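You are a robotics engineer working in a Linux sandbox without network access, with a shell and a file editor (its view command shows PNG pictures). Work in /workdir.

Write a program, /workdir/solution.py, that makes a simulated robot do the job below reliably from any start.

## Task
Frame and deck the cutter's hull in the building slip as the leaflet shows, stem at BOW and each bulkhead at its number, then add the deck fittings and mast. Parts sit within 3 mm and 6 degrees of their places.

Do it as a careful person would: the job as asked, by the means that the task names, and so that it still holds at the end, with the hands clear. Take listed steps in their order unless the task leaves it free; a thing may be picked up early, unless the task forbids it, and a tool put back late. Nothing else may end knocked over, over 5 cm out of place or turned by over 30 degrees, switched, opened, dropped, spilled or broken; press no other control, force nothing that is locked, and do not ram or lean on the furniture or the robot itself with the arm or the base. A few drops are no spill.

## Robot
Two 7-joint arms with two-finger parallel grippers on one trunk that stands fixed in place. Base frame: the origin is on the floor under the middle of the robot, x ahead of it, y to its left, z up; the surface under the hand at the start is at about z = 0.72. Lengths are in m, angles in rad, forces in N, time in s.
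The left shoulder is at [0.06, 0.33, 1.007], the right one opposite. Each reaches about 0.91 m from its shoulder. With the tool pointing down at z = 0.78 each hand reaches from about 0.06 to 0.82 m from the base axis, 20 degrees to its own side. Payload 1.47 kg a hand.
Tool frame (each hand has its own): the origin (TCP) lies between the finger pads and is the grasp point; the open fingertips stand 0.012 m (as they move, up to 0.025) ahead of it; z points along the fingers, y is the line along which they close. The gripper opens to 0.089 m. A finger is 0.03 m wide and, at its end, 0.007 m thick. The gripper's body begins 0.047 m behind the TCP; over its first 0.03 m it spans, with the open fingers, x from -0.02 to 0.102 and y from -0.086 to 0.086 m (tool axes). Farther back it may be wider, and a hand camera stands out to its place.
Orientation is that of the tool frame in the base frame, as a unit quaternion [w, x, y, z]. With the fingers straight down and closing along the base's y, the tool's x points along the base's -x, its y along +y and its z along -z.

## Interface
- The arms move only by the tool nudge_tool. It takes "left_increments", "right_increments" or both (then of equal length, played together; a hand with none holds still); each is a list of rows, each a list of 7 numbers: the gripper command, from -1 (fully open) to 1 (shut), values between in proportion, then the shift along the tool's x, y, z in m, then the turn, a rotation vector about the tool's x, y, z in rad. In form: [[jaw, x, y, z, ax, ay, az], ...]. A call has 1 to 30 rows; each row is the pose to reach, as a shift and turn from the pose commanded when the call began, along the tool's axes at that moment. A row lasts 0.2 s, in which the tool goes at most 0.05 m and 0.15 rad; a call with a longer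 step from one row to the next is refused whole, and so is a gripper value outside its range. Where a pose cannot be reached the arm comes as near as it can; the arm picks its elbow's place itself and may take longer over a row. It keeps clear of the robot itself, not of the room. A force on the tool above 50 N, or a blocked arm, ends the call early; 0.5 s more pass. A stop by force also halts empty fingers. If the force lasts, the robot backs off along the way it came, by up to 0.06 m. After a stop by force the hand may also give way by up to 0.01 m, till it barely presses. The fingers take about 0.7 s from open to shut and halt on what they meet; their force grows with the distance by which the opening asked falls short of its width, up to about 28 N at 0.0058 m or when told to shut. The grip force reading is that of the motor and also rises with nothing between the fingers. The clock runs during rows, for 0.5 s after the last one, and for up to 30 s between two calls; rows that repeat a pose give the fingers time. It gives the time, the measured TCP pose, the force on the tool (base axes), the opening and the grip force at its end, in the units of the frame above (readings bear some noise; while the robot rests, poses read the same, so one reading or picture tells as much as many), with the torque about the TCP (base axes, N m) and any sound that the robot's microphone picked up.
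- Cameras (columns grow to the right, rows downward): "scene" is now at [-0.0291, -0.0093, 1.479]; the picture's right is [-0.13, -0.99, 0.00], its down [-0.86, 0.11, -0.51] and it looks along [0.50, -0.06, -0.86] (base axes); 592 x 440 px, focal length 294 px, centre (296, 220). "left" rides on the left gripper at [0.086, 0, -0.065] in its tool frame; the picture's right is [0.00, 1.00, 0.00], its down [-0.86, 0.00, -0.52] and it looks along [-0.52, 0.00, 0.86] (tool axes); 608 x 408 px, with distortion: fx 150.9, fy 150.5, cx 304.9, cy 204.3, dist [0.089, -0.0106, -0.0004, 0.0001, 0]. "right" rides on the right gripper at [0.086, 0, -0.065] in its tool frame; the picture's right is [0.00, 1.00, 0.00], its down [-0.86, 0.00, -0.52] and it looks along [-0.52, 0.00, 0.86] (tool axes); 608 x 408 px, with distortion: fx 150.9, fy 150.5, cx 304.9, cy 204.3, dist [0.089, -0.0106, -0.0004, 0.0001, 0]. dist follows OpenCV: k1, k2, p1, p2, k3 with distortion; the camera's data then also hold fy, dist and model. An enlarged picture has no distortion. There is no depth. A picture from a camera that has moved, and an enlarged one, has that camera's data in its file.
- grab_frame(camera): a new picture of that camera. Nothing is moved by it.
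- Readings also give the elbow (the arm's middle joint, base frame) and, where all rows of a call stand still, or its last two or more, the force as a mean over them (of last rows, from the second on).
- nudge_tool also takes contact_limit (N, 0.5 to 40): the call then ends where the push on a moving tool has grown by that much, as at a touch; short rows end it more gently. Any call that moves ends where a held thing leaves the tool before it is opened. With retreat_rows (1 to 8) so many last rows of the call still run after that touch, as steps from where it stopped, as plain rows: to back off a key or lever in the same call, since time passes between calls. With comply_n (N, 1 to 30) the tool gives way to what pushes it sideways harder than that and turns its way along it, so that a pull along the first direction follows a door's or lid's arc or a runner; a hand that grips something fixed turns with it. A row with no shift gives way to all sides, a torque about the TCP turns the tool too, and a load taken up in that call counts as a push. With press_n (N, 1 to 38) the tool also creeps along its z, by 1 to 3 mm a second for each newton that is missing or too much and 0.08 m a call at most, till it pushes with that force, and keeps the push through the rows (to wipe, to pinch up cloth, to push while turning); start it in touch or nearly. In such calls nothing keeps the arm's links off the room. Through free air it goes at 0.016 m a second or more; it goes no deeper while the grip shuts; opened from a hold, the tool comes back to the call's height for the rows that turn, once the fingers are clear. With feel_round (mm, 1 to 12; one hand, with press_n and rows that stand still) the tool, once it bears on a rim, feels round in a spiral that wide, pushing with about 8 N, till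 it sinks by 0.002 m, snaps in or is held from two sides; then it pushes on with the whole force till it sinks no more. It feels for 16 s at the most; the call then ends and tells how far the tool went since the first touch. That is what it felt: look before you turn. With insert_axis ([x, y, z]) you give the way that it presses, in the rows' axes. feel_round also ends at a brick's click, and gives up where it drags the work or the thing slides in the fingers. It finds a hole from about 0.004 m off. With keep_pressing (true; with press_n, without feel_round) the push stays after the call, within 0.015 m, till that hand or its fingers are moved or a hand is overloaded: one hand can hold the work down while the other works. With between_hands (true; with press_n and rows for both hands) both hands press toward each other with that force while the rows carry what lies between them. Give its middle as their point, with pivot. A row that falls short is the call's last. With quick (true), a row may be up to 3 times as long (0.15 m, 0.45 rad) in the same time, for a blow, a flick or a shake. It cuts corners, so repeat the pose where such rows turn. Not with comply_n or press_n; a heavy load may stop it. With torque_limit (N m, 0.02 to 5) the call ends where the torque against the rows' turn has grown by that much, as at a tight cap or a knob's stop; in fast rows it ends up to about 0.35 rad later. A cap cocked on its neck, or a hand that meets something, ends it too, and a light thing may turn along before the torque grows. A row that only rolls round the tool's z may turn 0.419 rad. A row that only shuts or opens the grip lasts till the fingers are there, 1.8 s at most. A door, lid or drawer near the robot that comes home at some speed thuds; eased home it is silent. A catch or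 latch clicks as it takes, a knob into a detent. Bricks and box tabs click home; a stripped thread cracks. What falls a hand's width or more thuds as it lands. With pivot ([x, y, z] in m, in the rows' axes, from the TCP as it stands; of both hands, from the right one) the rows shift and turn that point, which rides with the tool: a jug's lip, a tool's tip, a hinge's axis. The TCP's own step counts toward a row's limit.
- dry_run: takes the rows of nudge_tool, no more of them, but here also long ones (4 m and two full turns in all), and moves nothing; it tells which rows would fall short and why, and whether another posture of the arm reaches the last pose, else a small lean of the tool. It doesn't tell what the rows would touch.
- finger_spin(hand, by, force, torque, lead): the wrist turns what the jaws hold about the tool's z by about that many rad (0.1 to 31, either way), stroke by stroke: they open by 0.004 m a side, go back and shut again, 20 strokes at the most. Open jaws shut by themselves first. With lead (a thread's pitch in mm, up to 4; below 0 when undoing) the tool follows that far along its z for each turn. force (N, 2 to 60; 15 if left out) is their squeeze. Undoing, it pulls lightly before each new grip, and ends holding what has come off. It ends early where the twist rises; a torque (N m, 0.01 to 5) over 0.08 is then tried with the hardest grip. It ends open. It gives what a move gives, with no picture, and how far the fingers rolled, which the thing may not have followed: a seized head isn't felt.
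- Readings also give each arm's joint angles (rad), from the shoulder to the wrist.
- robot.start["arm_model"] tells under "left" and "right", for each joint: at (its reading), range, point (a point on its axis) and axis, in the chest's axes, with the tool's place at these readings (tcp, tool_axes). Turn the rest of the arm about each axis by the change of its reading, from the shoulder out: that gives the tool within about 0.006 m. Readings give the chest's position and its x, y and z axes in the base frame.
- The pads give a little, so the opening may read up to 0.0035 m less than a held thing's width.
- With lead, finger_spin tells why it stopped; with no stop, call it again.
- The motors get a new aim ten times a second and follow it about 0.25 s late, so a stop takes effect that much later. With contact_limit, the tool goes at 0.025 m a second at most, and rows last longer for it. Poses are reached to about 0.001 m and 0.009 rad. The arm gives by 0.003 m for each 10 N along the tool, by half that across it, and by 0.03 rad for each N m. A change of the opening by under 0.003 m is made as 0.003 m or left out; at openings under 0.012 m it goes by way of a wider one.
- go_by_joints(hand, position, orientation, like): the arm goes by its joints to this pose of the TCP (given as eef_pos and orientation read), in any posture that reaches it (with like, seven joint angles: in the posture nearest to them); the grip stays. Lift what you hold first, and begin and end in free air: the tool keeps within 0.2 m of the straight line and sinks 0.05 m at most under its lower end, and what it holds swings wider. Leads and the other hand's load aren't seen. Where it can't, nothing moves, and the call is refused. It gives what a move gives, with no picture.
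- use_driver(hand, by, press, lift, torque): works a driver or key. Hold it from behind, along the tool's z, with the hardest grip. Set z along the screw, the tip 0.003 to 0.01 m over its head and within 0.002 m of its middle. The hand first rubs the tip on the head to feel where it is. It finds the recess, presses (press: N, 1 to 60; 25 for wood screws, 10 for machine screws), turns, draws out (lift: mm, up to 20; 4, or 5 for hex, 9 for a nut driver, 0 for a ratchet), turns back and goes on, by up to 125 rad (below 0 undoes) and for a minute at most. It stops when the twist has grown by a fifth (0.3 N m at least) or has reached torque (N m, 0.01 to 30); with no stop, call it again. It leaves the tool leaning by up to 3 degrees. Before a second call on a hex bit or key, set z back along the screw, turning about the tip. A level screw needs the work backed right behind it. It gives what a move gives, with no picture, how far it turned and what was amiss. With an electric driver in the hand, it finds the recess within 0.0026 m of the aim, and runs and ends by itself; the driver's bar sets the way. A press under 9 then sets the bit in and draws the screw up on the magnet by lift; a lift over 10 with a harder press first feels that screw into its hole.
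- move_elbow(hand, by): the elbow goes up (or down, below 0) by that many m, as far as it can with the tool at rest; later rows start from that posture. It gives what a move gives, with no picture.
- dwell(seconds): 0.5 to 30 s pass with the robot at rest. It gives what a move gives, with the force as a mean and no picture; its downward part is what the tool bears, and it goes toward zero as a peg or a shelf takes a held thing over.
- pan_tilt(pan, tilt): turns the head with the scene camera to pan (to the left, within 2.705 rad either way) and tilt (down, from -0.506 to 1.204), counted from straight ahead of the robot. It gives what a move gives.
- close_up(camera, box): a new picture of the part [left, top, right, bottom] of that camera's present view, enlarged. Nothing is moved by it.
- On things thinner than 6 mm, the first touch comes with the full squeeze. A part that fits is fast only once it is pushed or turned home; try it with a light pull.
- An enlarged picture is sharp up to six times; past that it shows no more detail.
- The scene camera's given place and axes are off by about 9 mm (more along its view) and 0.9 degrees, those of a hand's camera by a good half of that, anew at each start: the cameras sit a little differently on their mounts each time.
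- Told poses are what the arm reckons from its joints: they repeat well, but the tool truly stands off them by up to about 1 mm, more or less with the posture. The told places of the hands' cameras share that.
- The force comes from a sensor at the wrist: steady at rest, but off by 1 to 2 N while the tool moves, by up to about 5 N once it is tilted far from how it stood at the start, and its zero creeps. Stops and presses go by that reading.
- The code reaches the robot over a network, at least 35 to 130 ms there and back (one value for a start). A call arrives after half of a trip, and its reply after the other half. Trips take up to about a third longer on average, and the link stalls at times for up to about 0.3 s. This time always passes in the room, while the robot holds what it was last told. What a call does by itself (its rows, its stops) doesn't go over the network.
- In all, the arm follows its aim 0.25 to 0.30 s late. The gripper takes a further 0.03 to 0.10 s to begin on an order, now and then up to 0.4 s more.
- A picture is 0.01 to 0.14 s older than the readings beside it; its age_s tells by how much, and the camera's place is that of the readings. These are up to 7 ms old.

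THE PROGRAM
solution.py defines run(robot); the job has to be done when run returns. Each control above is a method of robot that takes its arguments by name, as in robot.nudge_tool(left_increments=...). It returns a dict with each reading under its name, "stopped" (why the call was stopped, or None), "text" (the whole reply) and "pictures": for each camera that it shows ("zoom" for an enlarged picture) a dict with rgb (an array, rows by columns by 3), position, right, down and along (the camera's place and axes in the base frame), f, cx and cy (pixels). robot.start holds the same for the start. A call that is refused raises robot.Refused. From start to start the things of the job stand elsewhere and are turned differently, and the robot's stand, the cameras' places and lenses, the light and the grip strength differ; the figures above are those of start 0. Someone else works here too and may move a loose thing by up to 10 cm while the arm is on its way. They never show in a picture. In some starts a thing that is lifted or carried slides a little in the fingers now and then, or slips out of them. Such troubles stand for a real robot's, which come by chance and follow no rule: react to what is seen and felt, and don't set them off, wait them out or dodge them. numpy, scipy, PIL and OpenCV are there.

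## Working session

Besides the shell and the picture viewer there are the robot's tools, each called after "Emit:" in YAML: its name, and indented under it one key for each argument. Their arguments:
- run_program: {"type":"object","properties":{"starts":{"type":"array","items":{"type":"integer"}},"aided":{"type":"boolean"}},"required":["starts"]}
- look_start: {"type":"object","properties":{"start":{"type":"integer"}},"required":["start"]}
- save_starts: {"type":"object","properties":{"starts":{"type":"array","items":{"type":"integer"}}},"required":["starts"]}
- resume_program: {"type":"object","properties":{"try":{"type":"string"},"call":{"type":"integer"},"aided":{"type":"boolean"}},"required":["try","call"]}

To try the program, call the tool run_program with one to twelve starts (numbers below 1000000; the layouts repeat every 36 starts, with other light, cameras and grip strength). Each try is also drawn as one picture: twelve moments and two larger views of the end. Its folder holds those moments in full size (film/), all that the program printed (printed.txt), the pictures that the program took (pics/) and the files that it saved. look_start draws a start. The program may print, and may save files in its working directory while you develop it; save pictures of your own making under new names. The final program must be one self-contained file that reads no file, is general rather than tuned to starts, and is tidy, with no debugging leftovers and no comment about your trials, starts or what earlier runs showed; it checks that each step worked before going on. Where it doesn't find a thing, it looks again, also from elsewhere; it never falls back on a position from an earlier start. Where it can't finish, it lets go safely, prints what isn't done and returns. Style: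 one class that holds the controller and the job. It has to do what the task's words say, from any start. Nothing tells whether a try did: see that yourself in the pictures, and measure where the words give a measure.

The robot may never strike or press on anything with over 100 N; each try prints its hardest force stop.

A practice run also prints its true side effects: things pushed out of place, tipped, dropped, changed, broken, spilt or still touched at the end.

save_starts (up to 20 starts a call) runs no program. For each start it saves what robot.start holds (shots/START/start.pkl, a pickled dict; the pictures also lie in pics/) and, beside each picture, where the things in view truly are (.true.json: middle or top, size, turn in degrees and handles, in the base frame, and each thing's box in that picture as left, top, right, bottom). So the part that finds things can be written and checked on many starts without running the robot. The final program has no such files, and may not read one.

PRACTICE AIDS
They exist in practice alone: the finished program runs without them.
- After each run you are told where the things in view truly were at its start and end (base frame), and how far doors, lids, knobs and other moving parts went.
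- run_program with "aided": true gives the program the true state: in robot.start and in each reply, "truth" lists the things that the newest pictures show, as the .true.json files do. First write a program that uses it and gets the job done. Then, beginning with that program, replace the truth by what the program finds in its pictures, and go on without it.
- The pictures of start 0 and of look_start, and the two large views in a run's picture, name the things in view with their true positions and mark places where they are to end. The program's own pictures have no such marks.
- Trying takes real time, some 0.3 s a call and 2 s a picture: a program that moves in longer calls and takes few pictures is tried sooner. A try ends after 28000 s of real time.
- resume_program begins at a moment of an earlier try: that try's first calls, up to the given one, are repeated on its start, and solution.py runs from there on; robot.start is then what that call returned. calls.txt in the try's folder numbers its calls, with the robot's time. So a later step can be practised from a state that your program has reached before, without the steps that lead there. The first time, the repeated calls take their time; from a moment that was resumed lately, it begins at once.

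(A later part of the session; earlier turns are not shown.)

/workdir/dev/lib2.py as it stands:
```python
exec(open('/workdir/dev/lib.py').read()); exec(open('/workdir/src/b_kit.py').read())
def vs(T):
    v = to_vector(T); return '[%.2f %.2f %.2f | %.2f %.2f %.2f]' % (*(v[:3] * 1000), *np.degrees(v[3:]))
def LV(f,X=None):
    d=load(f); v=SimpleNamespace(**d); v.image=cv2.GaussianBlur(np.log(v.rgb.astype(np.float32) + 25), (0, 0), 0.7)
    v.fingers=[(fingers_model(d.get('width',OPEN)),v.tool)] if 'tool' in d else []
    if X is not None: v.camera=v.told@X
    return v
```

```bash
cd /workdir && cat src/f_plan.py src/g_hand.py; cat dev/log.py dev/e9.py dev/st.sh
```

```text
    # ------------------------------------------------------------ planning

    def berth(self, part, place, final=False):
        """Where a part is to be let go: a place in the hull, reckoned from the part that it goes onto."""
        return SimpleNamespace(base=part.base, origin=part.base.pose, place=inv(part.base.place) @ place,
                               entry=part.entry, caught=part.caught, final=final, cost=0.0)

    def homes(self, part):
        twins = part.twins if part.kind in ("fitting", "mast") else part.twins[:1]
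        return [self.berth(part, part.place @ twin, True) for twin in twins]

    def stopovers(self, part):
        """Places from which a part can be taken anew and brought home."""
        home = self.homes(part)[0]
        home = (home.origin @ home.place)[:3, 3]
        if part.kind == "frame":
            berths = [self.berth(part, other.place) for other in self.parts if other.kind == "frame" and not other.done]
        elif part.kind == "fitting":
            berths = []
            for spot in self.free_spots(0.05):
                for yaw in np.arange(0, 360, 30) * DEG:
                    for tilt in (0, 18, -18):
                        T = turn(z=yaw) @ turn(y=tilt * DEG)
                        T[:3, 3] = (*spot, MAT - apply(T, part.shape.corners)[:, 2].min())
                        berths.append(SimpleNamespace(base=None, origin=T, place=np.eye(4), entry=0.015, caught=0.008,
                                                      final=False, cost=abs(tilt) / 10))
        else:
            return []
        return [berth for berth in berths
                if any(all(ease(hand, pointing_down(raised(pose(spot), 0.05)[:3, 3], heading(hand, spot))) > least
                           for spot, least in ((home, -0.04), ((berth.origin @ berth.place)[:3, 3], 0.01)))
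                       for hand in SHOULDERS)]

    def free_spots(self, radius):
        """A few clear spots on the mat, well apart."""
        taken = np.vstack([self.cloud()[::10], *self.racks.values()])[:, :2]
        low, high = self.mat_area()
        grid = np.mgrid[low[0] + 0.015:high[0] - 0.015:0.01, low[1] + 0.015:high[1] - 0.015:0.01].reshape(2, -1).T
        clear = KDTree(taken).query(grid)[0]
        spots = []
        for k in np.argsort(-clear):
            if clear[k] > radius * 0.7 and all(np.linalg.norm(grid[k] - spot) > 0.1 for spot in spots):
                spots.append(grid[k])
        return spots[:6]

    def strain(self, hand, T, rise):
        """What it costs an arm to hold its tool at a pose and up to a height over it."""
        lean = np.pi - tilt_of(T)
        slack = min(ease(hand, T), ease(hand, raised(T, rise)))
        if slack < 0:
            return np.inf
        return lean + 2 * lean ** 2 + 50 * max(0, 0.04 - slack) + 0.1 * abs(wrist_turn(hand, T))

    def crowding(self, T, opening, cloud, racks):
        """What it costs that things stand near a hand at a pose."""
        cloud = cloud[np.linalg.norm(cloud - T[:3, 3], axis=1) < 0.25]
        free = min(room(T, opening, cloud), room(backed_off(T, 0.03), opening, cloud))
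        if free < 0.0003:
            return np.inf
        return 500 * max(0, 0.004 - free) + 300 * max(0, 0.003 - room(T, opening, racks))

    def options(self, part, berths):
        """Hands, holds and berths with which a part can be moved, the easiest first."""
        cloud = self.cloud(part)
        racks = np.vstack([np.zeros((1, 3))] + [points for name, points in self.racks.items() if name != part.name])
        goals = np.array([berth.origin @ berth.place for berth in berths])
        queue = []
        for hold in part.holds:
            pick = part.pose @ hold.pose
            if pick[2, 2] > -0.4 or lowest_of_hand(pick, hold.opening) < MAT + 0.001:
                continue
            puts = [(berth, T) for berth, T in zip(berths, goals @ hold.pose)
                    if T[2, 2] < -0.4 and lowest_of_hand(T, hold.opening) > MAT + 0.001]
            crowding = self.crowding(pick, hold.opening, cloud, racks) if puts else np.inf
            for hand in SHOULDERS:
                cost = hold.cost + crowding + self.strain(hand, pick, part.lift) + 0.2 * (hand != self.busy)
                cost += sum(2.0 if other is hold else 0.7 * (other.family == hold.family) for other in part.setbacks)
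                for berth, T in puts if cost < np.inf else []:
                    total = cost + berth.cost + self.strain(hand, T, berth.entry + 0.01)
                    queue.append((total, len(queue), hand, hold, berth, T))
        heapq.heapify(queue)
        while queue and queue[0][0] < np.inf:
            cost, number, hand, hold, berth, T = heapq.heappop(queue)
            if T is None:
                yield hand, hold, berth
            else:
                cost += self.crowding(T, hold.opening, cloud, racks)
                heapq.heappush(queue, (cost, number, hand, hold, berth, None))

    def plan(self, part):
        """How to bring a part home or, failing that, a step nearer to it."""
        for berths in (self.homes, self.stopovers):
            berths = berths(part)
            for hand, hold, berth in islice(self.options(part, berths) if berths else [], 15):
                self.park(OTHER[hand])
                if all(self.can_reach(hand, T @ hold.pose) for T in (part.pose, berth.origin @ berth.place)):
                    return hand, hold, berth
        raise Setback(f"there is no way to take the {part.name}")

    # ------------------------------------------------------------ handling

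    def around(self, shape, T, tool, reach=0.11):
        """Corners of a part, drawn in to within a reach of a tool pose."""
        return np.clip(apply(T, shape.corners), tool[:3, 3] - reach, tool[:3, 3] + reach)

    def look_twice(self, hand, over, points):
        """Two pictures with open fingers: askew, and then from a tool pose."""
        self.opening[hand] = OPEN
        views = [self.look_askew(hand, over, points)]
        self.travel(hand, over)
        return views + [self.picture(hand, points)]

    def take(self, part, hand, hold):
        pick = part.pose @ hold.pose
        views = self.look_twice(hand, backed_off(pick, 0.05), self.around(part.shape, part.pose, pick))
        found = self.refit(part, views, loosely(part.shape, 2))
        part.sure = False
        if found.worst < 0.55 or part.kind == "frame" and beam_match(views, part.shape, found.pose) < 0.25:
            raise Setback(f"the {part.name} is not where it was")
        part.pose = found.pose
        pick = part.pose @ hold.pose
        self.opening[hand] = hold.opening
        self.move(hand, backed_off(pick, 0.035))
        self.settle(hand)
        if self.creep(hand, pick, 6, 0.004) > 0.003:
            raise Setback(f"the fingers met something on their way to the {part.name}")
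        self.grip(hand, 0)
        if not max(0.003, hold.width - 0.004) < self.width(hand) < hold.width + 0.003:
            self.grip(hand, hold.opening)
            raise Setback(f"the fingers did not close on the {part.name}")
        slide = to_vector(inv(self.tool(hand)) @ pick) * (1, 0, 1, 0, 1, 0)
        self.load = SimpleNamespace(part=part, hand=hand, hold=hold, width=self.width(hand),
                                    held=from_vector(slide) @ inv(hold.pose))
        self.creep(hand, raised(self.aim[hand], part.lift), 12, 0.005)

    def sight_base(self, berth, views, distance=1.0):
        """Where the part that a berth is on stands in some views."""
        doubt = loosely(berth.base.shape, distance)
        return self.refit(berth.base, views, doubt, berth.origin)

    def post_lookout(self, hand, T):
        """Bring the other hand to where its camera sees the face of the plate that a hand holds at a pose."""
        other, posts, cloud = OTHER[hand], [], self.cloud()
        target = T[:3, 3] - 0.03 * UP
        for azimuth in np.arange(0, 360, 15) * DEG:
            away = np.array([np.cos(azimuth), np.sin(azimuth), 0])
            facing = abs(away @ T[:3, 1])
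            for distance, swing in product((0.36, 0.42, 0.5), (0, -0.5, 0.5)):
                post = pointing_down((0, 0, 0), azimuth + swing) @ turn(y=-25 * DEG)
                post[:3, 3] = target + distance * (0.82 * away + 0.57 * UP) - post[:3, :3] @ MOUNT[:3, 3]
                side = (post[1, 3] - T[1, 3]) * np.sign(SHOULDERS[other][1])
                if facing > 0.3 and side > 0.1 and ease(other, post) > 0.03 and room(post, OPEN, cloud) > 0.02:
                    posts.append((facing - 2 * distance - 0.2 * abs(swing) + min(side, 0.2), len(posts), post))
        for _, _, post in sorted(posts, reverse=True)[:8]:
            if self.can_reach(other, post):
                self.opening[other] = OPEN
                return self.travel(other, post, alone=False)

    def line_up(self, hand, berth):
        """Hover over a berth, and see where it is and how the part sits in the fingers.
        Gives the tool pose at which the part is home."""
        load, part, origin = self.load, self.load.part, berth.origin
        for _ in range(4):
            goal = origin @ berth.place
            T = goal @ inv(load.held)
            points = np.vstack([self.around(part.shape, P, T) for P in (part.pose, goal)])
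            views = [self.picture(hand, points, 0.012)]
            if berth.base:
                origin = self.sight_base(berth, views).pose
            if OTHER[hand] not in self.parked:
                points = np.vstack([apply(P, part.shape.corners) for P in (part.pose, goal)])
                views.append(self.picture(OTHER[hand], np.r_[points, points - 0.04 * UP], 0.015))
                seen = self.refit(berth.base, views[1:], (1.5, 1.5, 1.5, 0.2, 0.2, 0.2), origin, pivot=berth.place)
                views[1].camera = origin @ inv(seen.pose) @ views[1].camera
            guess = views[0].tool @ load.held
            found = best([self.refit(part, views, (slide, 0.3, slide, 0.7, 1.5 * slide, 1), guess, pivot=inv(load.held))
                          for slide in (1, 5)])
            load.held, part.pose = inv(views[0].tool) @ found.pose, found.pose
            T = origin @ berth.place @ inv(load.held)
            hover = raised(T, berth.entry + 0.005)
            distance, angle = gap(hover, self.aim[hand])
            self.move(hand, raised(hover, max(0, self.aim[hand][2, 3] - hover[2, 3])), hover)
            self.settle(hand)
            if distance < 0.004 and angle < 2 * DEG:
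                break
        return T

    def lower(self, hand, T, caught):
        """Feel a part down to a tool pose. Where it meets something, it gives way to a push from the side,
        or else tries a little to each side. Tells whether the part is down, or caught in its berth."""
        rest, lowest = self.force(hand), np.inf
        offset = np.zeros(3)
        for peck in range(30):
            left = self.creep(hand, raised(pose(offset) @ T, 0.0007), 4)
            push = (self.force(hand) - rest) * (1, 1, 0)
            pushed = np.linalg.norm(push) > 1.2 and np.linalg.norm(offset) < 0.003
            if left < 0.002 or left < caught and not pushed:
                return True
            if pushed:
                offset = offset + push / SIDE_STIFFNESS + 0.0002 * unit(push)
            if left < lowest - 0.001:
                lowest, centre, steps = left, offset, dithers()
            if not pushed:
                step = next(steps, None)
                if step is None:
                    break
                offset = centre + self.slip.pose[:3, :3] @ step
            self.move(hand, raised(self.aim[hand], 0.002), raised(pose(offset) @ T, left + 0.003), step=0.002)
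        return left < caught

    def put(self, hand, berth):
        part = self.load.part
        T = berth.origin @ berth.place @ inv(self.load.held)
        self.travel(hand, raised(T, berth.entry + 0.005 + sag(self.load)))
        if berth.base:
            self.post_lookout(hand, raised(T, berth.entry))
        for _ in range(3):
            T = self.line_up(hand, berth)
            if self.lower(hand, T, berth.caught):
                return self.release()
            self.move(hand, raised(self.aim[hand], berth.entry + 0.005 - (self.aim[hand] - T)[2, 3]), step=0.005)
        raise Setback(f"the {part.name} does not go in")

    def release(self):
        load, self.load = self.load, None
        self.grip(load.hand, load.hold.opening)
        self.move(load.hand, backed_off(self.aim[load.hand], 0.05), step=0.008)

    def check(self, part, hand, berth):
        """See whether a part that was let go sits in its berth."""
        goal = berth.origin @ berth.place
        views = self.look_twice(hand, self.aim[hand], self.around(part.shape, goal, self.aim[hand], 0.2))
        seen = self.sight_base(berth, views).pose @ berth.place
        found = self.refit(part, views, loosely(part.shape, 1.5), seen)
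        distance, angle = gap(seen, found.pose)
        part.pose, part.sure = goal @ inv(seen) @ found.pose, found.worst > 0.5
        return part.sure and distance < 0.002 and angle < 3.5 * DEG

    def install(self, part):
        for _ in range(5):
            hold = None
            try:
                if not part.sure:
                    self.find(part)
                if self.busy and self.wound_up(self.busy):
                    self.park(self.busy)
                hand, hold, berth = self.plan(part)
                self.take(part, hand, hold)
                self.put(hand, berth)
                part.done = bool(berth.base) and self.check(part, hand, berth) and berth.final
                if part.done:
                    return
            except Setback as setback:
                print(f"{setback}.")
                part.setbacks += [hold] if hold else []
                if self.load:
                    raise
                if self.busy:
                    self.move(self.busy, backed_off(self.aim[self.busy], 0.05), step=0.008)
        raise Setback(f"the {part.name} could not be fitted")

    def build(self):
        self.prepare()
        for part in self.parts:
            self.install(part)
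        for hand in SHOULDERS:
            self.park(hand)


def run(robot):
    Shipwright(robot).build()


# ---- development wrapper: logs and pictures
import pickle, time, traceback, sys
np.set_printoptions(suppress=True, linewidth=200, precision=4, legacy='1.25')
def vs(T):
    v = to_vector(T); return '[%.2f %.2f %.2f | %.2f %.2f %.2f]' % (*(v[:3] * 1000), *np.degrees(v[3:]))
LOG = open('log.txt', 'w')
class Spy:
    """counts calls"""
    def __init__(s, robot): s._r = robot; s.n = 0; s.start = robot.start; s.Refused = robot.Refused; s.truth = None
    def __getattr__(s, name):
        f = getattr(s._r, name)
        def g(**k):
            s.n += 1; r = f(**k)
            if r.get('truth'): s.truth = r['truth']
            return r
        return g
class Logged(Shipwright):
    npic = 0
    def say(s, *a): print('%4d %6.1f' % (s.robot.n, s.state['time']), *a, file=LOG, flush=True)
    def follow(s, hand, path, **o):
        try:
            ok = Shipwright.follow(s, hand, path, **o)
        finally:
            st = s.state
            if st['stopped']: s.say('   STOP', hand, st['stopped'][:75], 'F', s.force(hand), 'w', s.width(hand))
            if 'sound' in st['text'] or 'thud' in st['text']: s.say('   TEXT', [l for l in st['text'].split('\n') if 'sound' in l or 'thud' in l])
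        if not ok and not s.state['stopped']: s.say('   SHORT', hand, vs(inv(path[-1]) @ s.tool(hand)), vs(path[-1]), s.state[hand + '_joint angles'], [l for l in s.state['text'].split('\n') if 'row' in l or 'reach' in l])
        return ok
    def picture(s, hand, points, margin=0.006):
        v = Shipwright.picture(s, hand, points, margin); s.npic += 1; v.n = s.npic; v.hand = hand; v.width = s.width(hand); v.items = []
        d = {k: x for k, x in vars(v).items() if k not in ('image', 'fingers', 'maps', 'items', 'masked')}
        d['rgb'] = cv2.imencode('.jpg', v.rgb, [1, 97, cv2.IMWRITE_JPEG_SAMPLING_FACTOR, cv2.IMWRITE_JPEG_SAMPLING_FACTOR_444])[1]
        d['poses'] = {p.name: p.pose for p in [s.slip, *s.parts]}; d['mat'] = s.mat.get(hand); d['hands'] = [(s.width(h), s.tool(h)) for h in SHOULDERS]
        pickle.dump(d, open('v%03d.pkl' % v.n, 'wb'))
        return v
    quiet = False
    def refit(s, part, views, doubt, guess=None, **more):
        g = part.pose if guess is None else guess
        f = Shipwright.refit(s, part, views, doubt, guess, **more)
        if not s.quiet:
            s.say('   fit', part.name, 'v%s' % [v.n for v in views], 'd', vs(inv(g) @ f.pose), 'sh %.2f/%.2f n %d' % (f.share, f.worst, f.count), 'sd', ' '.join('%.2f' % x for x in np.sqrt(np.diag(f.covariance)) / ([MM] * 3 + [DEG] * 3)))
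            pickle.dump((part.name, [v.n for v in views], g, f.pose, doubt, more), FITS); FITS.flush()
        return f
    def hush(s, f, *a):
        q, s.quiet = s.quiet, True
        try: return f(s, *a)
        finally: s.quiet = q
    def calibrate(s, hand): s.hush(Shipwright.calibrate, hand); s.say('calibrated', hand, vs(s.correction[hand]), vs(s.slip.pose))
    def recognise(s, part, views): s.hush(Shipwright.recognise, part, views)
    def settle_on(s, part, T): Shipwright.settle_on(s, part, T); s.say('found', part.name, vs(part.pose))
    def make_out(s, part, hand, views, guess):
        o, f = s.hush(Shipwright.make_out, part, hand, views, guess); s.say('make_out', part.name, '->', o.name, 'v%s' % [v.n for v in views], vs(f.pose), 'tilt %.0f sh %.2f/%.2f col %.2f' % (np.degrees(tilt_of(f.pose)), f.share, f.worst, colouring(views, o.shape, f.pose, s.bodies(o))))
        pickle.dump((o.name, [v.n for v in views], guess, f.pose, None, {}), FITS); FITS.flush(); return o, f
    def can_reach(s, hand, goal):
        r = Shipwright.can_reach(s, hand, goal)
        if not r: s.say('   cannot reach', hand, vs(goal), 'ease %.3f' % ease(hand, goal))
        return r
    def plan(s, part):
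        t = time.process_time(); r = Shipwright.plan(s, part); hand, hold, berth = r
        s.say('PLAN', part.name, hand, 'hold', vs(hold.pose), 'final', berth.final, 'leans %.0f %.0f' % tuple(180 - np.degrees(tilt_of(T @ hold.pose)) for T in (part.pose, berth.origin @ berth.place)), 'cpu %.1f' % (time.process_time() - t)); return r
    def creep(s, hand, goal, limit, step=0.002):
        r = Shipwright.creep(s, hand, goal, limit, step); s.say('   creep left %.2f' % (r * 1000), 'F', s.force(hand), 'w %.1f' % (s.width(hand) * 1000)); return r
    def check(s, part, hand, berth):
        r = Shipwright.check(s, part, hand, berth); s.say('CHECK', part.name, r, vs(inv(berth.origin @ berth.place) @ part.pose)); return r
    def install(s, part):
        s.say('=====', part.name); s.dump(); Shipwright.install(s, part)
    def dump(s):
        keys = ('pose', 'sure', 'done')
        pickle.dump(dict(parts={p.name: {k: getattr(p, k) for k in keys} for p in [s.slip, *s.parts]}, **{k: getattr(s, k) for k in ('aim', 'opening', 'correction', 'mat', 'busy', 'racks', 'parked')}), open('state%04d.pkl' % s.robot.n, 'wb'))
    def restore(s, file):
        d = pickle.load(open(file, 'rb'))
        for p in [s.slip, *s.parts]: vars(p).update(d['parts'][p.name])
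        del d['parts']; vars(s).update(d)
NOTES = []
FITS = open('fits.pkl', 'wb')
_print = print
def run(robot):
    global print
    w = Logged(Spy(robot))
    def print(*a, **k):
        if 'file' in k: return _print(*a, **k)
        w.say('!!', *a); NOTES.append(' '.join(map(str, a)))
    try: main(w)
    except Setback as e: print('GAVE UP', e)
    except Exception: print(traceback.format_exc()[-500:])
    _print(' '.join(NOTES)[-600:]); _print('done', sum(p.done for p in w.parts), 'calls', w.robot.n, 'time', w.state['time'], 'cpu', round(time.process_time()))
def main(w): w.build()
def restore_text(s, text):
    import base64, zlib
    d = pickle.loads(zlib.decompress(base64.b64decode(text)))
    for p in [s.slip, *s.parts]: vars(p).update(d['parts'][p.name])
    del d['parts']; vars(s).update(d)
Logged.restore_text = restore_text
def main(w):
    w.restore_text(STATE)
    for part in w.parts:
        if not part.done: w.install(part)
    for hand in SHOULDERS: w.park(hand)
#!/bin/bash
# st.sh statefile -> dev/state.py
python3 -c "
import base64,zlib,sys
print('STATE = %r' % base64.b64encode(zlib.compress(open('$1','rb').read())).decode())" > /workdir/dev/state.py
```

View /workdir/start0/pics/000_scene.png

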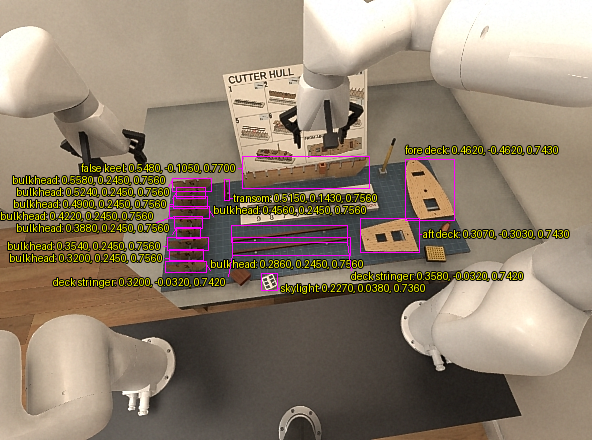

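```bash
cd /workdir && ls runs | tail -40; cat dev/show.py dev/crop.py dev/ortho.py dev/lib.py; ls runs/017*; tail -40 runs/017*/log.txt | cut -c1-220
```

```text
002_start1
004_start0
005_start0
006_start0
007_start0
008_start0
009_start0
010_start0
011_start0
012_start0
012_start15
012_start23
012_start29
012_start3
012_start5
012_start8
012_start9
013_start0
013_start15
013_start29
013_start3
014_start0
014_start15
014_start29
014_start8
015_start0
015_start15
015_start29
015_start8
016_start8
017_start8
# show.py rundir cols n1 n2 ... : views with the fits made on them
exec(open('/workdir/dev/lib2.py').read())
def view_of(d,n):
    x=load(f'{d}/v{int(n):03d}.pkl'); x['rgb']=cv2.imdecode(x['rgb'],1); v=SimpleNamespace(**x)
    v.image=cv2.GaussianBlur(np.log(v.rgb.astype(np.float32) + 25), (0, 0), 0.7); v.fingers=[(fingers_model(a),b) for a,b in x.get('hands',[(v.width,v.tool)])]; v.masked=[]; v.n=int(n); return v
def fits_of(d):
    f=open(d+'/fits.pkl','rb'); L=[]
    while True:
        try: L.append(pickle.load(f))
        except EOFError: return L
SL=new_part("slip", slip_model(), (0, 0, 0), None, [], rest=16, entry=0, caught=0, twins=1); P={p.name:p for p in [SL,*kit(SL)]}
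if __name__=='__main__':
    d=glob.glob('/workdir/runs/'+sys.argv[1])[0]; F=fits_of(d); L=[]
    for n in sys.argv[3:]:
        raw=n.startswith('r'); n=int(n.lstrip('r')); v=view_of(d,n)
        last={f[0]:f[3] for f in F if n in f[1]} if not raw else {}
        im=draw(v,[(P[k].shape,T) for k,T in last.items()],[(P[k].shape,T) for k,T in v.poses.items() if T is not None and k not in last])
        cv2.putText(im,str(n),(4,16),0,.55,(0,255,255),1); L.append(im)
    sheet(L,'m',int(sys.argv[2]))
# crop.py run part x,y,z half n1 n2.. : enlarged crops round a point of a part
exec(open('/workdir/dev/show.py').read().split("if __name__")[0])
d=glob.glob('/workdir/runs/'+sys.argv[1])[0]; F=fits_of(d); name=sys.argv[2]; pt=np.array(eval(sys.argv[3]))*MM; half=float(sys.argv[4])*MM; L=[]
for n in sys.argv[5:]:
    v=view_of(d,n); T=([f[3] for f in F if int(n) in f[1] and f[0]==name] or [v.poses[name]])[-1]
    (u,w),dep=project(v,apply(T,pt)); r=half*v.f/dep; k=200/r
    M=np.array([[k,0,200-k*u],[0,k,200-k*w]]); im=cv2.warpAffine(v.rgb[...,::-1],M,(400,400),flags=cv2.INTER_CUBIC)
    idx=visible_edges(v,P[name].shape,T,[],5000)
    for a,b in project(v,apply(T,P[name].shape.points[idx]))[0]*k+M[:,2]: cv2.circle(im,(int(a*16),int(b*16)),14,(0,255,0),-1,cv2.LINE_AA,4)
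    cv2.putText(im,str(n),(4,16),0,.55,(0,255,255),1); L.append(im)
sheet(L,'m',3)
import sys; sys.path.insert(0,'/workdir/dev')
from geo import *
import geo; geo.OFF=0.5
def ortho(files,o,eu,ev,ur,vr,ppm=4,tick=10):
    """o origin, eu/ev unit axes; ur, vr ranges in mm (v grows upward)"""
    o,eu,ev=map(lambda a:np.array(a,float),(o,eu,ev))
    nu,nv=int((ur[1]-ur[0])*ppm),int((vr[1]-vr[0])*ppm)
    o0=o+eu*ur[0]/1000+ev*vr[1]/1000
    best=np.full((nv,nu),1e9); out=np.zeros((nv,nu,3),np.uint8)
    u,v=np.meshgrid(np.arange(nu),np.arange(nv)); P=o0+u[...,None]*eu/1000/ppm-v[...,None]*ev/1000/ppm
    for f in files:
        p=load(f) if isinstance(f,str) else f
        uv=proj(p,P,p.get('X')).astype(np.float32)-.5
        im=cv2.remap(p['rgb'],uv[...,0],uv[...,1],cv2.INTER_CUBIC)
        d=np.maximum(abs(uv[...,0]-304)/304,abs(uv[...,1]-205)/205); ok=(d<1)&(d<best); out[ok]=im[ok]; best[ok]=d[ok]
    out=cv2.copyMakeBorder(np.ascontiguousarray(out[...,::-1]),0,16,28,0,cv2.BORDER_CONSTANT)
    for a in range(int(np.ceil(ur[0]/tick))*tick,ur[1],tick):
        x=int(28+(a-ur[0])*ppm); cv2.putText(out,str(a),(x-10,nv+12),0,.33,(0,255,255),1)
        for b in range(int(np.ceil(vr[0]/tick))*tick,vr[1]+1,tick):
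            y=int((vr[1]-b)*ppm); cv2.circle(out,(x,y),1,(0,255,0),-1)
    for b in range(int(np.ceil(vr[0]/tick))*tick,vr[1]+1,tick): cv2.putText(out,str(b),(0,int((vr[1]-b)*ppm)+4),0,.33,(0,255,255),1)
    return out
def stack(L,name):
    w=max(l.shape[1] for l in L); cv2.imwrite('/workdir/pics/'+name+'.png',np.vstack([cv2.copyMakeBorder(l,0,4,0,w-l.shape[1],cv2.BORDER_CONSTANT) for l in L]))
def side(L):
    h=max(l.shape[0] for l in L); return np.hstack([cv2.copyMakeBorder(l,0,h-l.shape[0],0,4,cv2.BORDER_CONSTANT) for l in L])
import sys,glob,pickle,time
for f in ['src/a_geom.py','src/c_vision.py','src/c_with_scan.py']: exec(open('/workdir/'+f).read())
np.set_printoptions(suppress=True,linewidth=200,precision=4,legacy='1.25')
def load(f): return pickle.load(open(f,'rb'))
def draw(view,items,others=(),scale=1):
    im=np.ascontiguousarray(view.rgb[...,::-1]).copy()
    if scale!=1: im=cv2.resize(im,None,fx=scale,fy=scale,interpolation=cv2.INTER_CUBIC)
    for shape,T in items:
        k=visible_edges(view,shape,T,[o for o in list(others)+list(items) if o[0] is not shape or o[1] is not T],3000)
        for u,v in (project(view,apply(T,shape.points[k]))[0]+.5)*scale-.5: cv2.circle(im,(int(u*16),int(v*16)),12,(0,255,0),-1,cv2.LINE_AA,4)
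    return im
def sheet(L,name,cols=2):
    h=max(l.shape[0] for l in L); w=max(l.shape[1] for l in L)
    L=[cv2.copyMakeBorder(l,0,h-l.shape[0],0,w-l.shape[1],cv2.BORDER_CONSTANT) for l in L]
    while len(L)%cols: L.append(np.zeros_like(L[0]))
    cv2.imwrite(f'/workdir/pics/{name}.png',np.vstack([np.hstack(L[i:i+cols]) for i in range(0,len(L),cols)]))
def dimfit(build,D,free,groups,iters=8,verbose=True,radius=(10,8,6,5,4,4,4,4),pspread=(.002,.002,.002,.01,.01,.01),dsig=3.,others=(),vsig=None):
    """groups: list of [views, T]; fits dims + one pose per group (+ per view shift)"""
    D=dict(D); D0=dict(D); T0=[g[1].copy() for g in groups]; nf=len(free)
    views=[(gi,v) for gi,g in enumerate(groups) for v in g[0]]; c0=[v.camera.copy() for _,v in views]
    n=nf+6*len(groups)+(6*len(views) if vsig is not None else 0)
    for it in range(iters):
        sh=build(D); dP=[]
        for k in free:
            s2=build({**D,k:D[k]+.02}); r=s2.rows[sh.edge]; dP.append(((r[:,:3]+(r[:,3:6]-r[:,:3])*sh.fraction[:,None])*MM-sh.points)/.02)
        dP=np.array(dP).reshape(nf,len(sh.points),3); J=[];PL=[];W=[]
        for vi,(gi,v) in enumerate(views):
            T=groups[gi][1]; k=visible_edges(v,sh,T,others,1500)
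            if len(k)<5: continue
            R=radius[min(it,len(radius)-1)]
            dep=np.median(project(v,apply(T,sh.points[k]))[1])
            st,sl,rad=edge_profiles(v,sh,T,k,R*dep/v.f); pl,w=edge_peaks(st,rad)
            j=np.zeros((len(k),n)); j[:,:nf]=np.einsum('fnd,nd->nf',dP[:,k],sl[:,:3]); j[:,nf+6*gi:nf+6*gi+6]=sl
            if vsig is not None:
                A=inv(v.camera)@T; s3=sl[:,:3]@A[:3,:3].T; pc=apply(A,sh.points[k]); o=nf+6*len(groups)+6*vi
                j[:,o:o+6]=-np.c_[s3,np.cross(pc,s3)]
            J.append(j);PL.append(pl);W.append(w)
        J,PL,W=map(np.concatenate,(J,PL,W))
        sig=np.r_[np.full(nf,dsig),np.tile(pspread,len(groups)),np.tile(vsig,len(views)) if vsig is not None else []]
        cur=np.r_[[D[k]-D0[k] for k in free],np.concatenate([to_vector(inv(a)@g[1]) for a,g in zip(T0,groups)]),np.concatenate([to_vector(inv(c)@v.camera) for c,(_,v) in zip(c0,views)]) if vsig is not None else []]
        x=np.zeros(n)
        for wd in np.linspace(R/2.2,max(R/5,.7),4):
            miss=PL-(J@x)[:,None]; cl=W*np.exp(-.5*(miss/wd)**2); cl/=cl.sum(1,keepdims=True)+.25
            tr=.1/(.6*wd)**2; H=tr*(J.T*cl.sum(1))@J+np.diag(1/sig**2)
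            x=x+np.linalg.solve(H,tr*J.T@(cl*miss).sum(1)-(cur+x)/sig**2)
        for i,k in enumerate(free): D[k]+=x[i]
        for gi,g in enumerate(groups): g[1]=g[1]@from_vector(x[nf+6*gi:nf+6*gi+6])
        if vsig is not None:
            for vi,(_,v) in enumerate(views): o=nf+6*len(groups)+6*vi; v.camera=v.camera@from_vector(x[o:o+6])
    sd=np.sqrt(np.diag(np.linalg.inv(H)))
    if verbose:
        print(' '.join(f'{k}={D[k]:.2f}({sd[i]:.2f})' for i,k in enumerate(free)))
        print('share',np.mean(np.max(W*(abs(miss)<1),1)).round(2),'rms',np.sqrt((cl*miss**2).sum()/cl.sum()).round(2))
    return D
calls.txt
film
film.png
fits.pkl
log.txt
pics
printed.txt
solution.py
state0002.pkl
state0052.pkl
state0089.pkl
state0166.pkl
state0210.pkl
state0256.pkl
state0301.pkl
state0348.pkl
state0387.pkl
v001.pkl
v002.pkl
v003.pkl
v004.pkl
v005.pkl
v006.pkl
v007.pkl
v008.pkl
v009.pkl
v010.pkl
v011.pkl
v012.pkl
v013.pkl
v014.pkl
v015.pkl
v016.pkl
v017.pkl
v018.pkl
v019.pkl
v020.pkl
v021.pkl
v022.pkl
v023.pkl
v024.pkl
v025.pkl
v026.pkl
v027.pkl
v028.pkl
v029.pkl
v030.pkl
v031.pkl
v032.pkl
v033.pkl
v034.pkl
v035.pkl
v036.pkl
v037.pkl
v038.pkl
v039.pkl
v040.pkl
v041.pkl
v042.pkl
v043.pkl
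v044.pkl
v045.pkl
v046.pkl
v047.pkl
v048.pkl
v049.pkl
v050.pkl
v051.pkl
v052.pkl
v053.pkl
v054.pkl
v055.pkl
v056.pkl
v057.pkl
v058.pkl
v059.pkl
v060.pkl
v061.pkl
v062.pkl
v063.pkl
v064.pkl
v065.pkl
v066.pkl
v067.pkl
v068.pkl
v069.pkl
v070.pkl
v071.pkl
v072.pkl
v073.pkl
v074.pkl
v075.pkl
v076.pkl
v077.pkl
v078.pkl
v079.pkl
 348 1578.2    fit fore deck v[60, 61] d [-1.18 0.87 0.55 | -0.93 -0.96 0.32] sh 0.91/0.89 n 122 sd 0.02 0.04 0.06 0.08 0.07 0.04
 348 1578.2    fit grating v[60, 61] d [-0.37 0.04 0.52 | -0.45 -0.56 -0.07] sh 0.91/0.92 n 992 sd 0.03 0.03 0.05 0.14 0.11 0.06
 348 1578.2 CHECK grating True [-0.37 0.04 0.52 | -0.45 -0.56 -0.07]
 348 1578.2 ===== skylight
 350 1578.2 PLAN skylight right hold [5.83 0.00 32.77 | 178.46 -0.00 -23.49] final True leans 9 15 cpu 0.4
 356 1588.2    fit skylight v[62, 63] d [-1.75 -1.05 -0.14 | -0.58 1.00 1.55] sh 0.73/0.62 n 597 sd 0.05 0.04 0.04 0.14 0.11 0.09
 359 1593.0    creep left 0.27 F [-0.9  0.5 -0.1] w 46.0
 361 1596.3    creep left 0.46 F [-1.   0.3 -0.2] w 32.0
 367 1609.1    fit aft deck v[64] d [-0.62 1.12 -0.27 | -0.31 -0.26 -0.13] sh 0.98/0.98 n 79 sd 0.05 0.04 0.04 0.17 0.04 0.05
 368 1609.1    fit aft deck v[65] d [-0.34 0.26 -0.72 | -0.00 0.33 0.01] sh 0.91/0.91 n 298 sd 0.11 0.30 0.24 0.07 0.08 0.09
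 368 1609.1    fit skylight v[64, 65] d [2.62 0.17 0.85 | 0.05 -2.29 0.16] sh 0.86/0.71 n 369 sd 0.06 0.03 0.04 0.13 0.09 0.10
 368 1609.1    fit skylight v[64, 65] d [2.62 0.17 0.85 | 0.06 -2.30 0.16] sh 0.85/0.71 n 369 sd 0.06 0.03 0.04 0.13 0.09 0.10
 371 1612.3    fit aft deck v[66] d [-0.70 1.19 -0.23 | -0.55 -0.16 -0.07] sh 0.98/0.98 n 74 sd 0.04 0.04 0.03 0.15 0.03 0.04
 372 1612.3    fit aft deck v[67] d [-0.25 0.07 -0.78 | 0.16 0.25 -0.00] sh 0.91/0.91 n 270 sd 0.11 0.29 0.23 0.07 0.08 0.09
 372 1612.3    fit skylight v[66, 67] d [-0.00 0.01 0.01 | 0.01 -0.04 -0.03] sh 0.85/0.71 n 373 sd 0.06 0.03 0.04 0.12 0.09 0.09
 372 1612.3    fit skylight v[66, 67] d [-0.00 0.01 0.01 | 0.01 -0.04 -0.03] sh 0.85/0.71 n 373 sd 0.06 0.03 0.04 0.12 0.09 0.09
 375 1618.2    STOP right stopped in row 8 (right hand): the force on the tool changed by as much as  F [-1.2  0.1  1.5] w 0.032
 375 1618.2    creep left 0.92 F [-1.2  0.1  1.5] w 32.0
 387 1638.7    fit aft deck v[68, 69] d [-0.25 1.12 -0.34 | -0.67 0.06 -0.01] sh 0.88/0.83 n 238 sd 0.03 0.02 0.04 0.08 0.06 0.03
 387 1638.7    fit skylight v[68, 69] d [-0.41 0.17 -0.29 | -0.13 0.34 -0.09] sh 0.92/0.89 n 534 sd 0.04 0.04 0.04 0.15 0.12 0.08
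 387 1638.7 CHECK skylight True [-0.41 0.17 -0.29 | -0.13 0.34 -0.09]
 387 1638.7 ===== companion
 389 1638.7 PLAN companion right hold [0.00 0.00 30.89 | 180.00 0.00 0.00] final True leans 0 0 cpu 4.8
 395 1652.1    fit companion v[70, 71] d [-0.00 -0.05 -0.16 | 0.16 0.21 -0.13] sh 0.90/0.82 n 226 sd 0.03 0.03 0.05 0.10 0.09 0.06
 398 1657.4    creep left 0.74 F [-1.2  0.7  0.2] w 54.1
 400 1660.9    creep left 0.40 F [-0.9  1.2 -0.4] w 39.6
 401 1663.0    STOP right stopped in row 8 (right hand): the held thing left the tool; the commanded  F [-0.9  0.5 -0.5] w 0.0
 401 1663.0    TEXT ['heard: thud']
 401 1663.0 !! the companion slipped from the fingers.
 413 1680.2 make_out companion -> companion v[72, 73, 74] [305.41 -150.36 727.68 | 0.93 -4.67 -128.73] tilt 4 sh 0.79/0.74 col 0.50
 413 1680.2 found companion [305.41 -150.36 727.68 | 0.93 -4.67 -128.73]
 415 1680.2 PLAN companion right hold [-0.00 -0.00 30.89 | 0.00 180.00 0.00] final True leans 4 0 cpu 3.5
 421 1697.6    fit companion v[75, 76] d [-1.63 -0.15 0.88 | -3.77 5.22 -1.10] sh 0.46/0.42 n 229 sd 0.03 0.04 0.06 0.12 0.10 0.06
 421 1697.6 !! the companion is not where it was.
 431 1713.0 make_out companion -> companion v[77, 78, 79] [304.92 -149.37 749.06 | 162.67 76.58 -0.75] tilt 179 sh 0.80/0.71 col 0.88
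 431 1713.0 found companion [304.92 -149.37 749.06 | 162.67 76.58 -0.75]
 431 1713.0 !! there is no way to take the companion.
 432 1719.5 !! there is no way to take the companion.
 433 1721.6 !! there is no way to take the companion.
 434 1723.7 !! GAVE UP the companion could not be fitted
```

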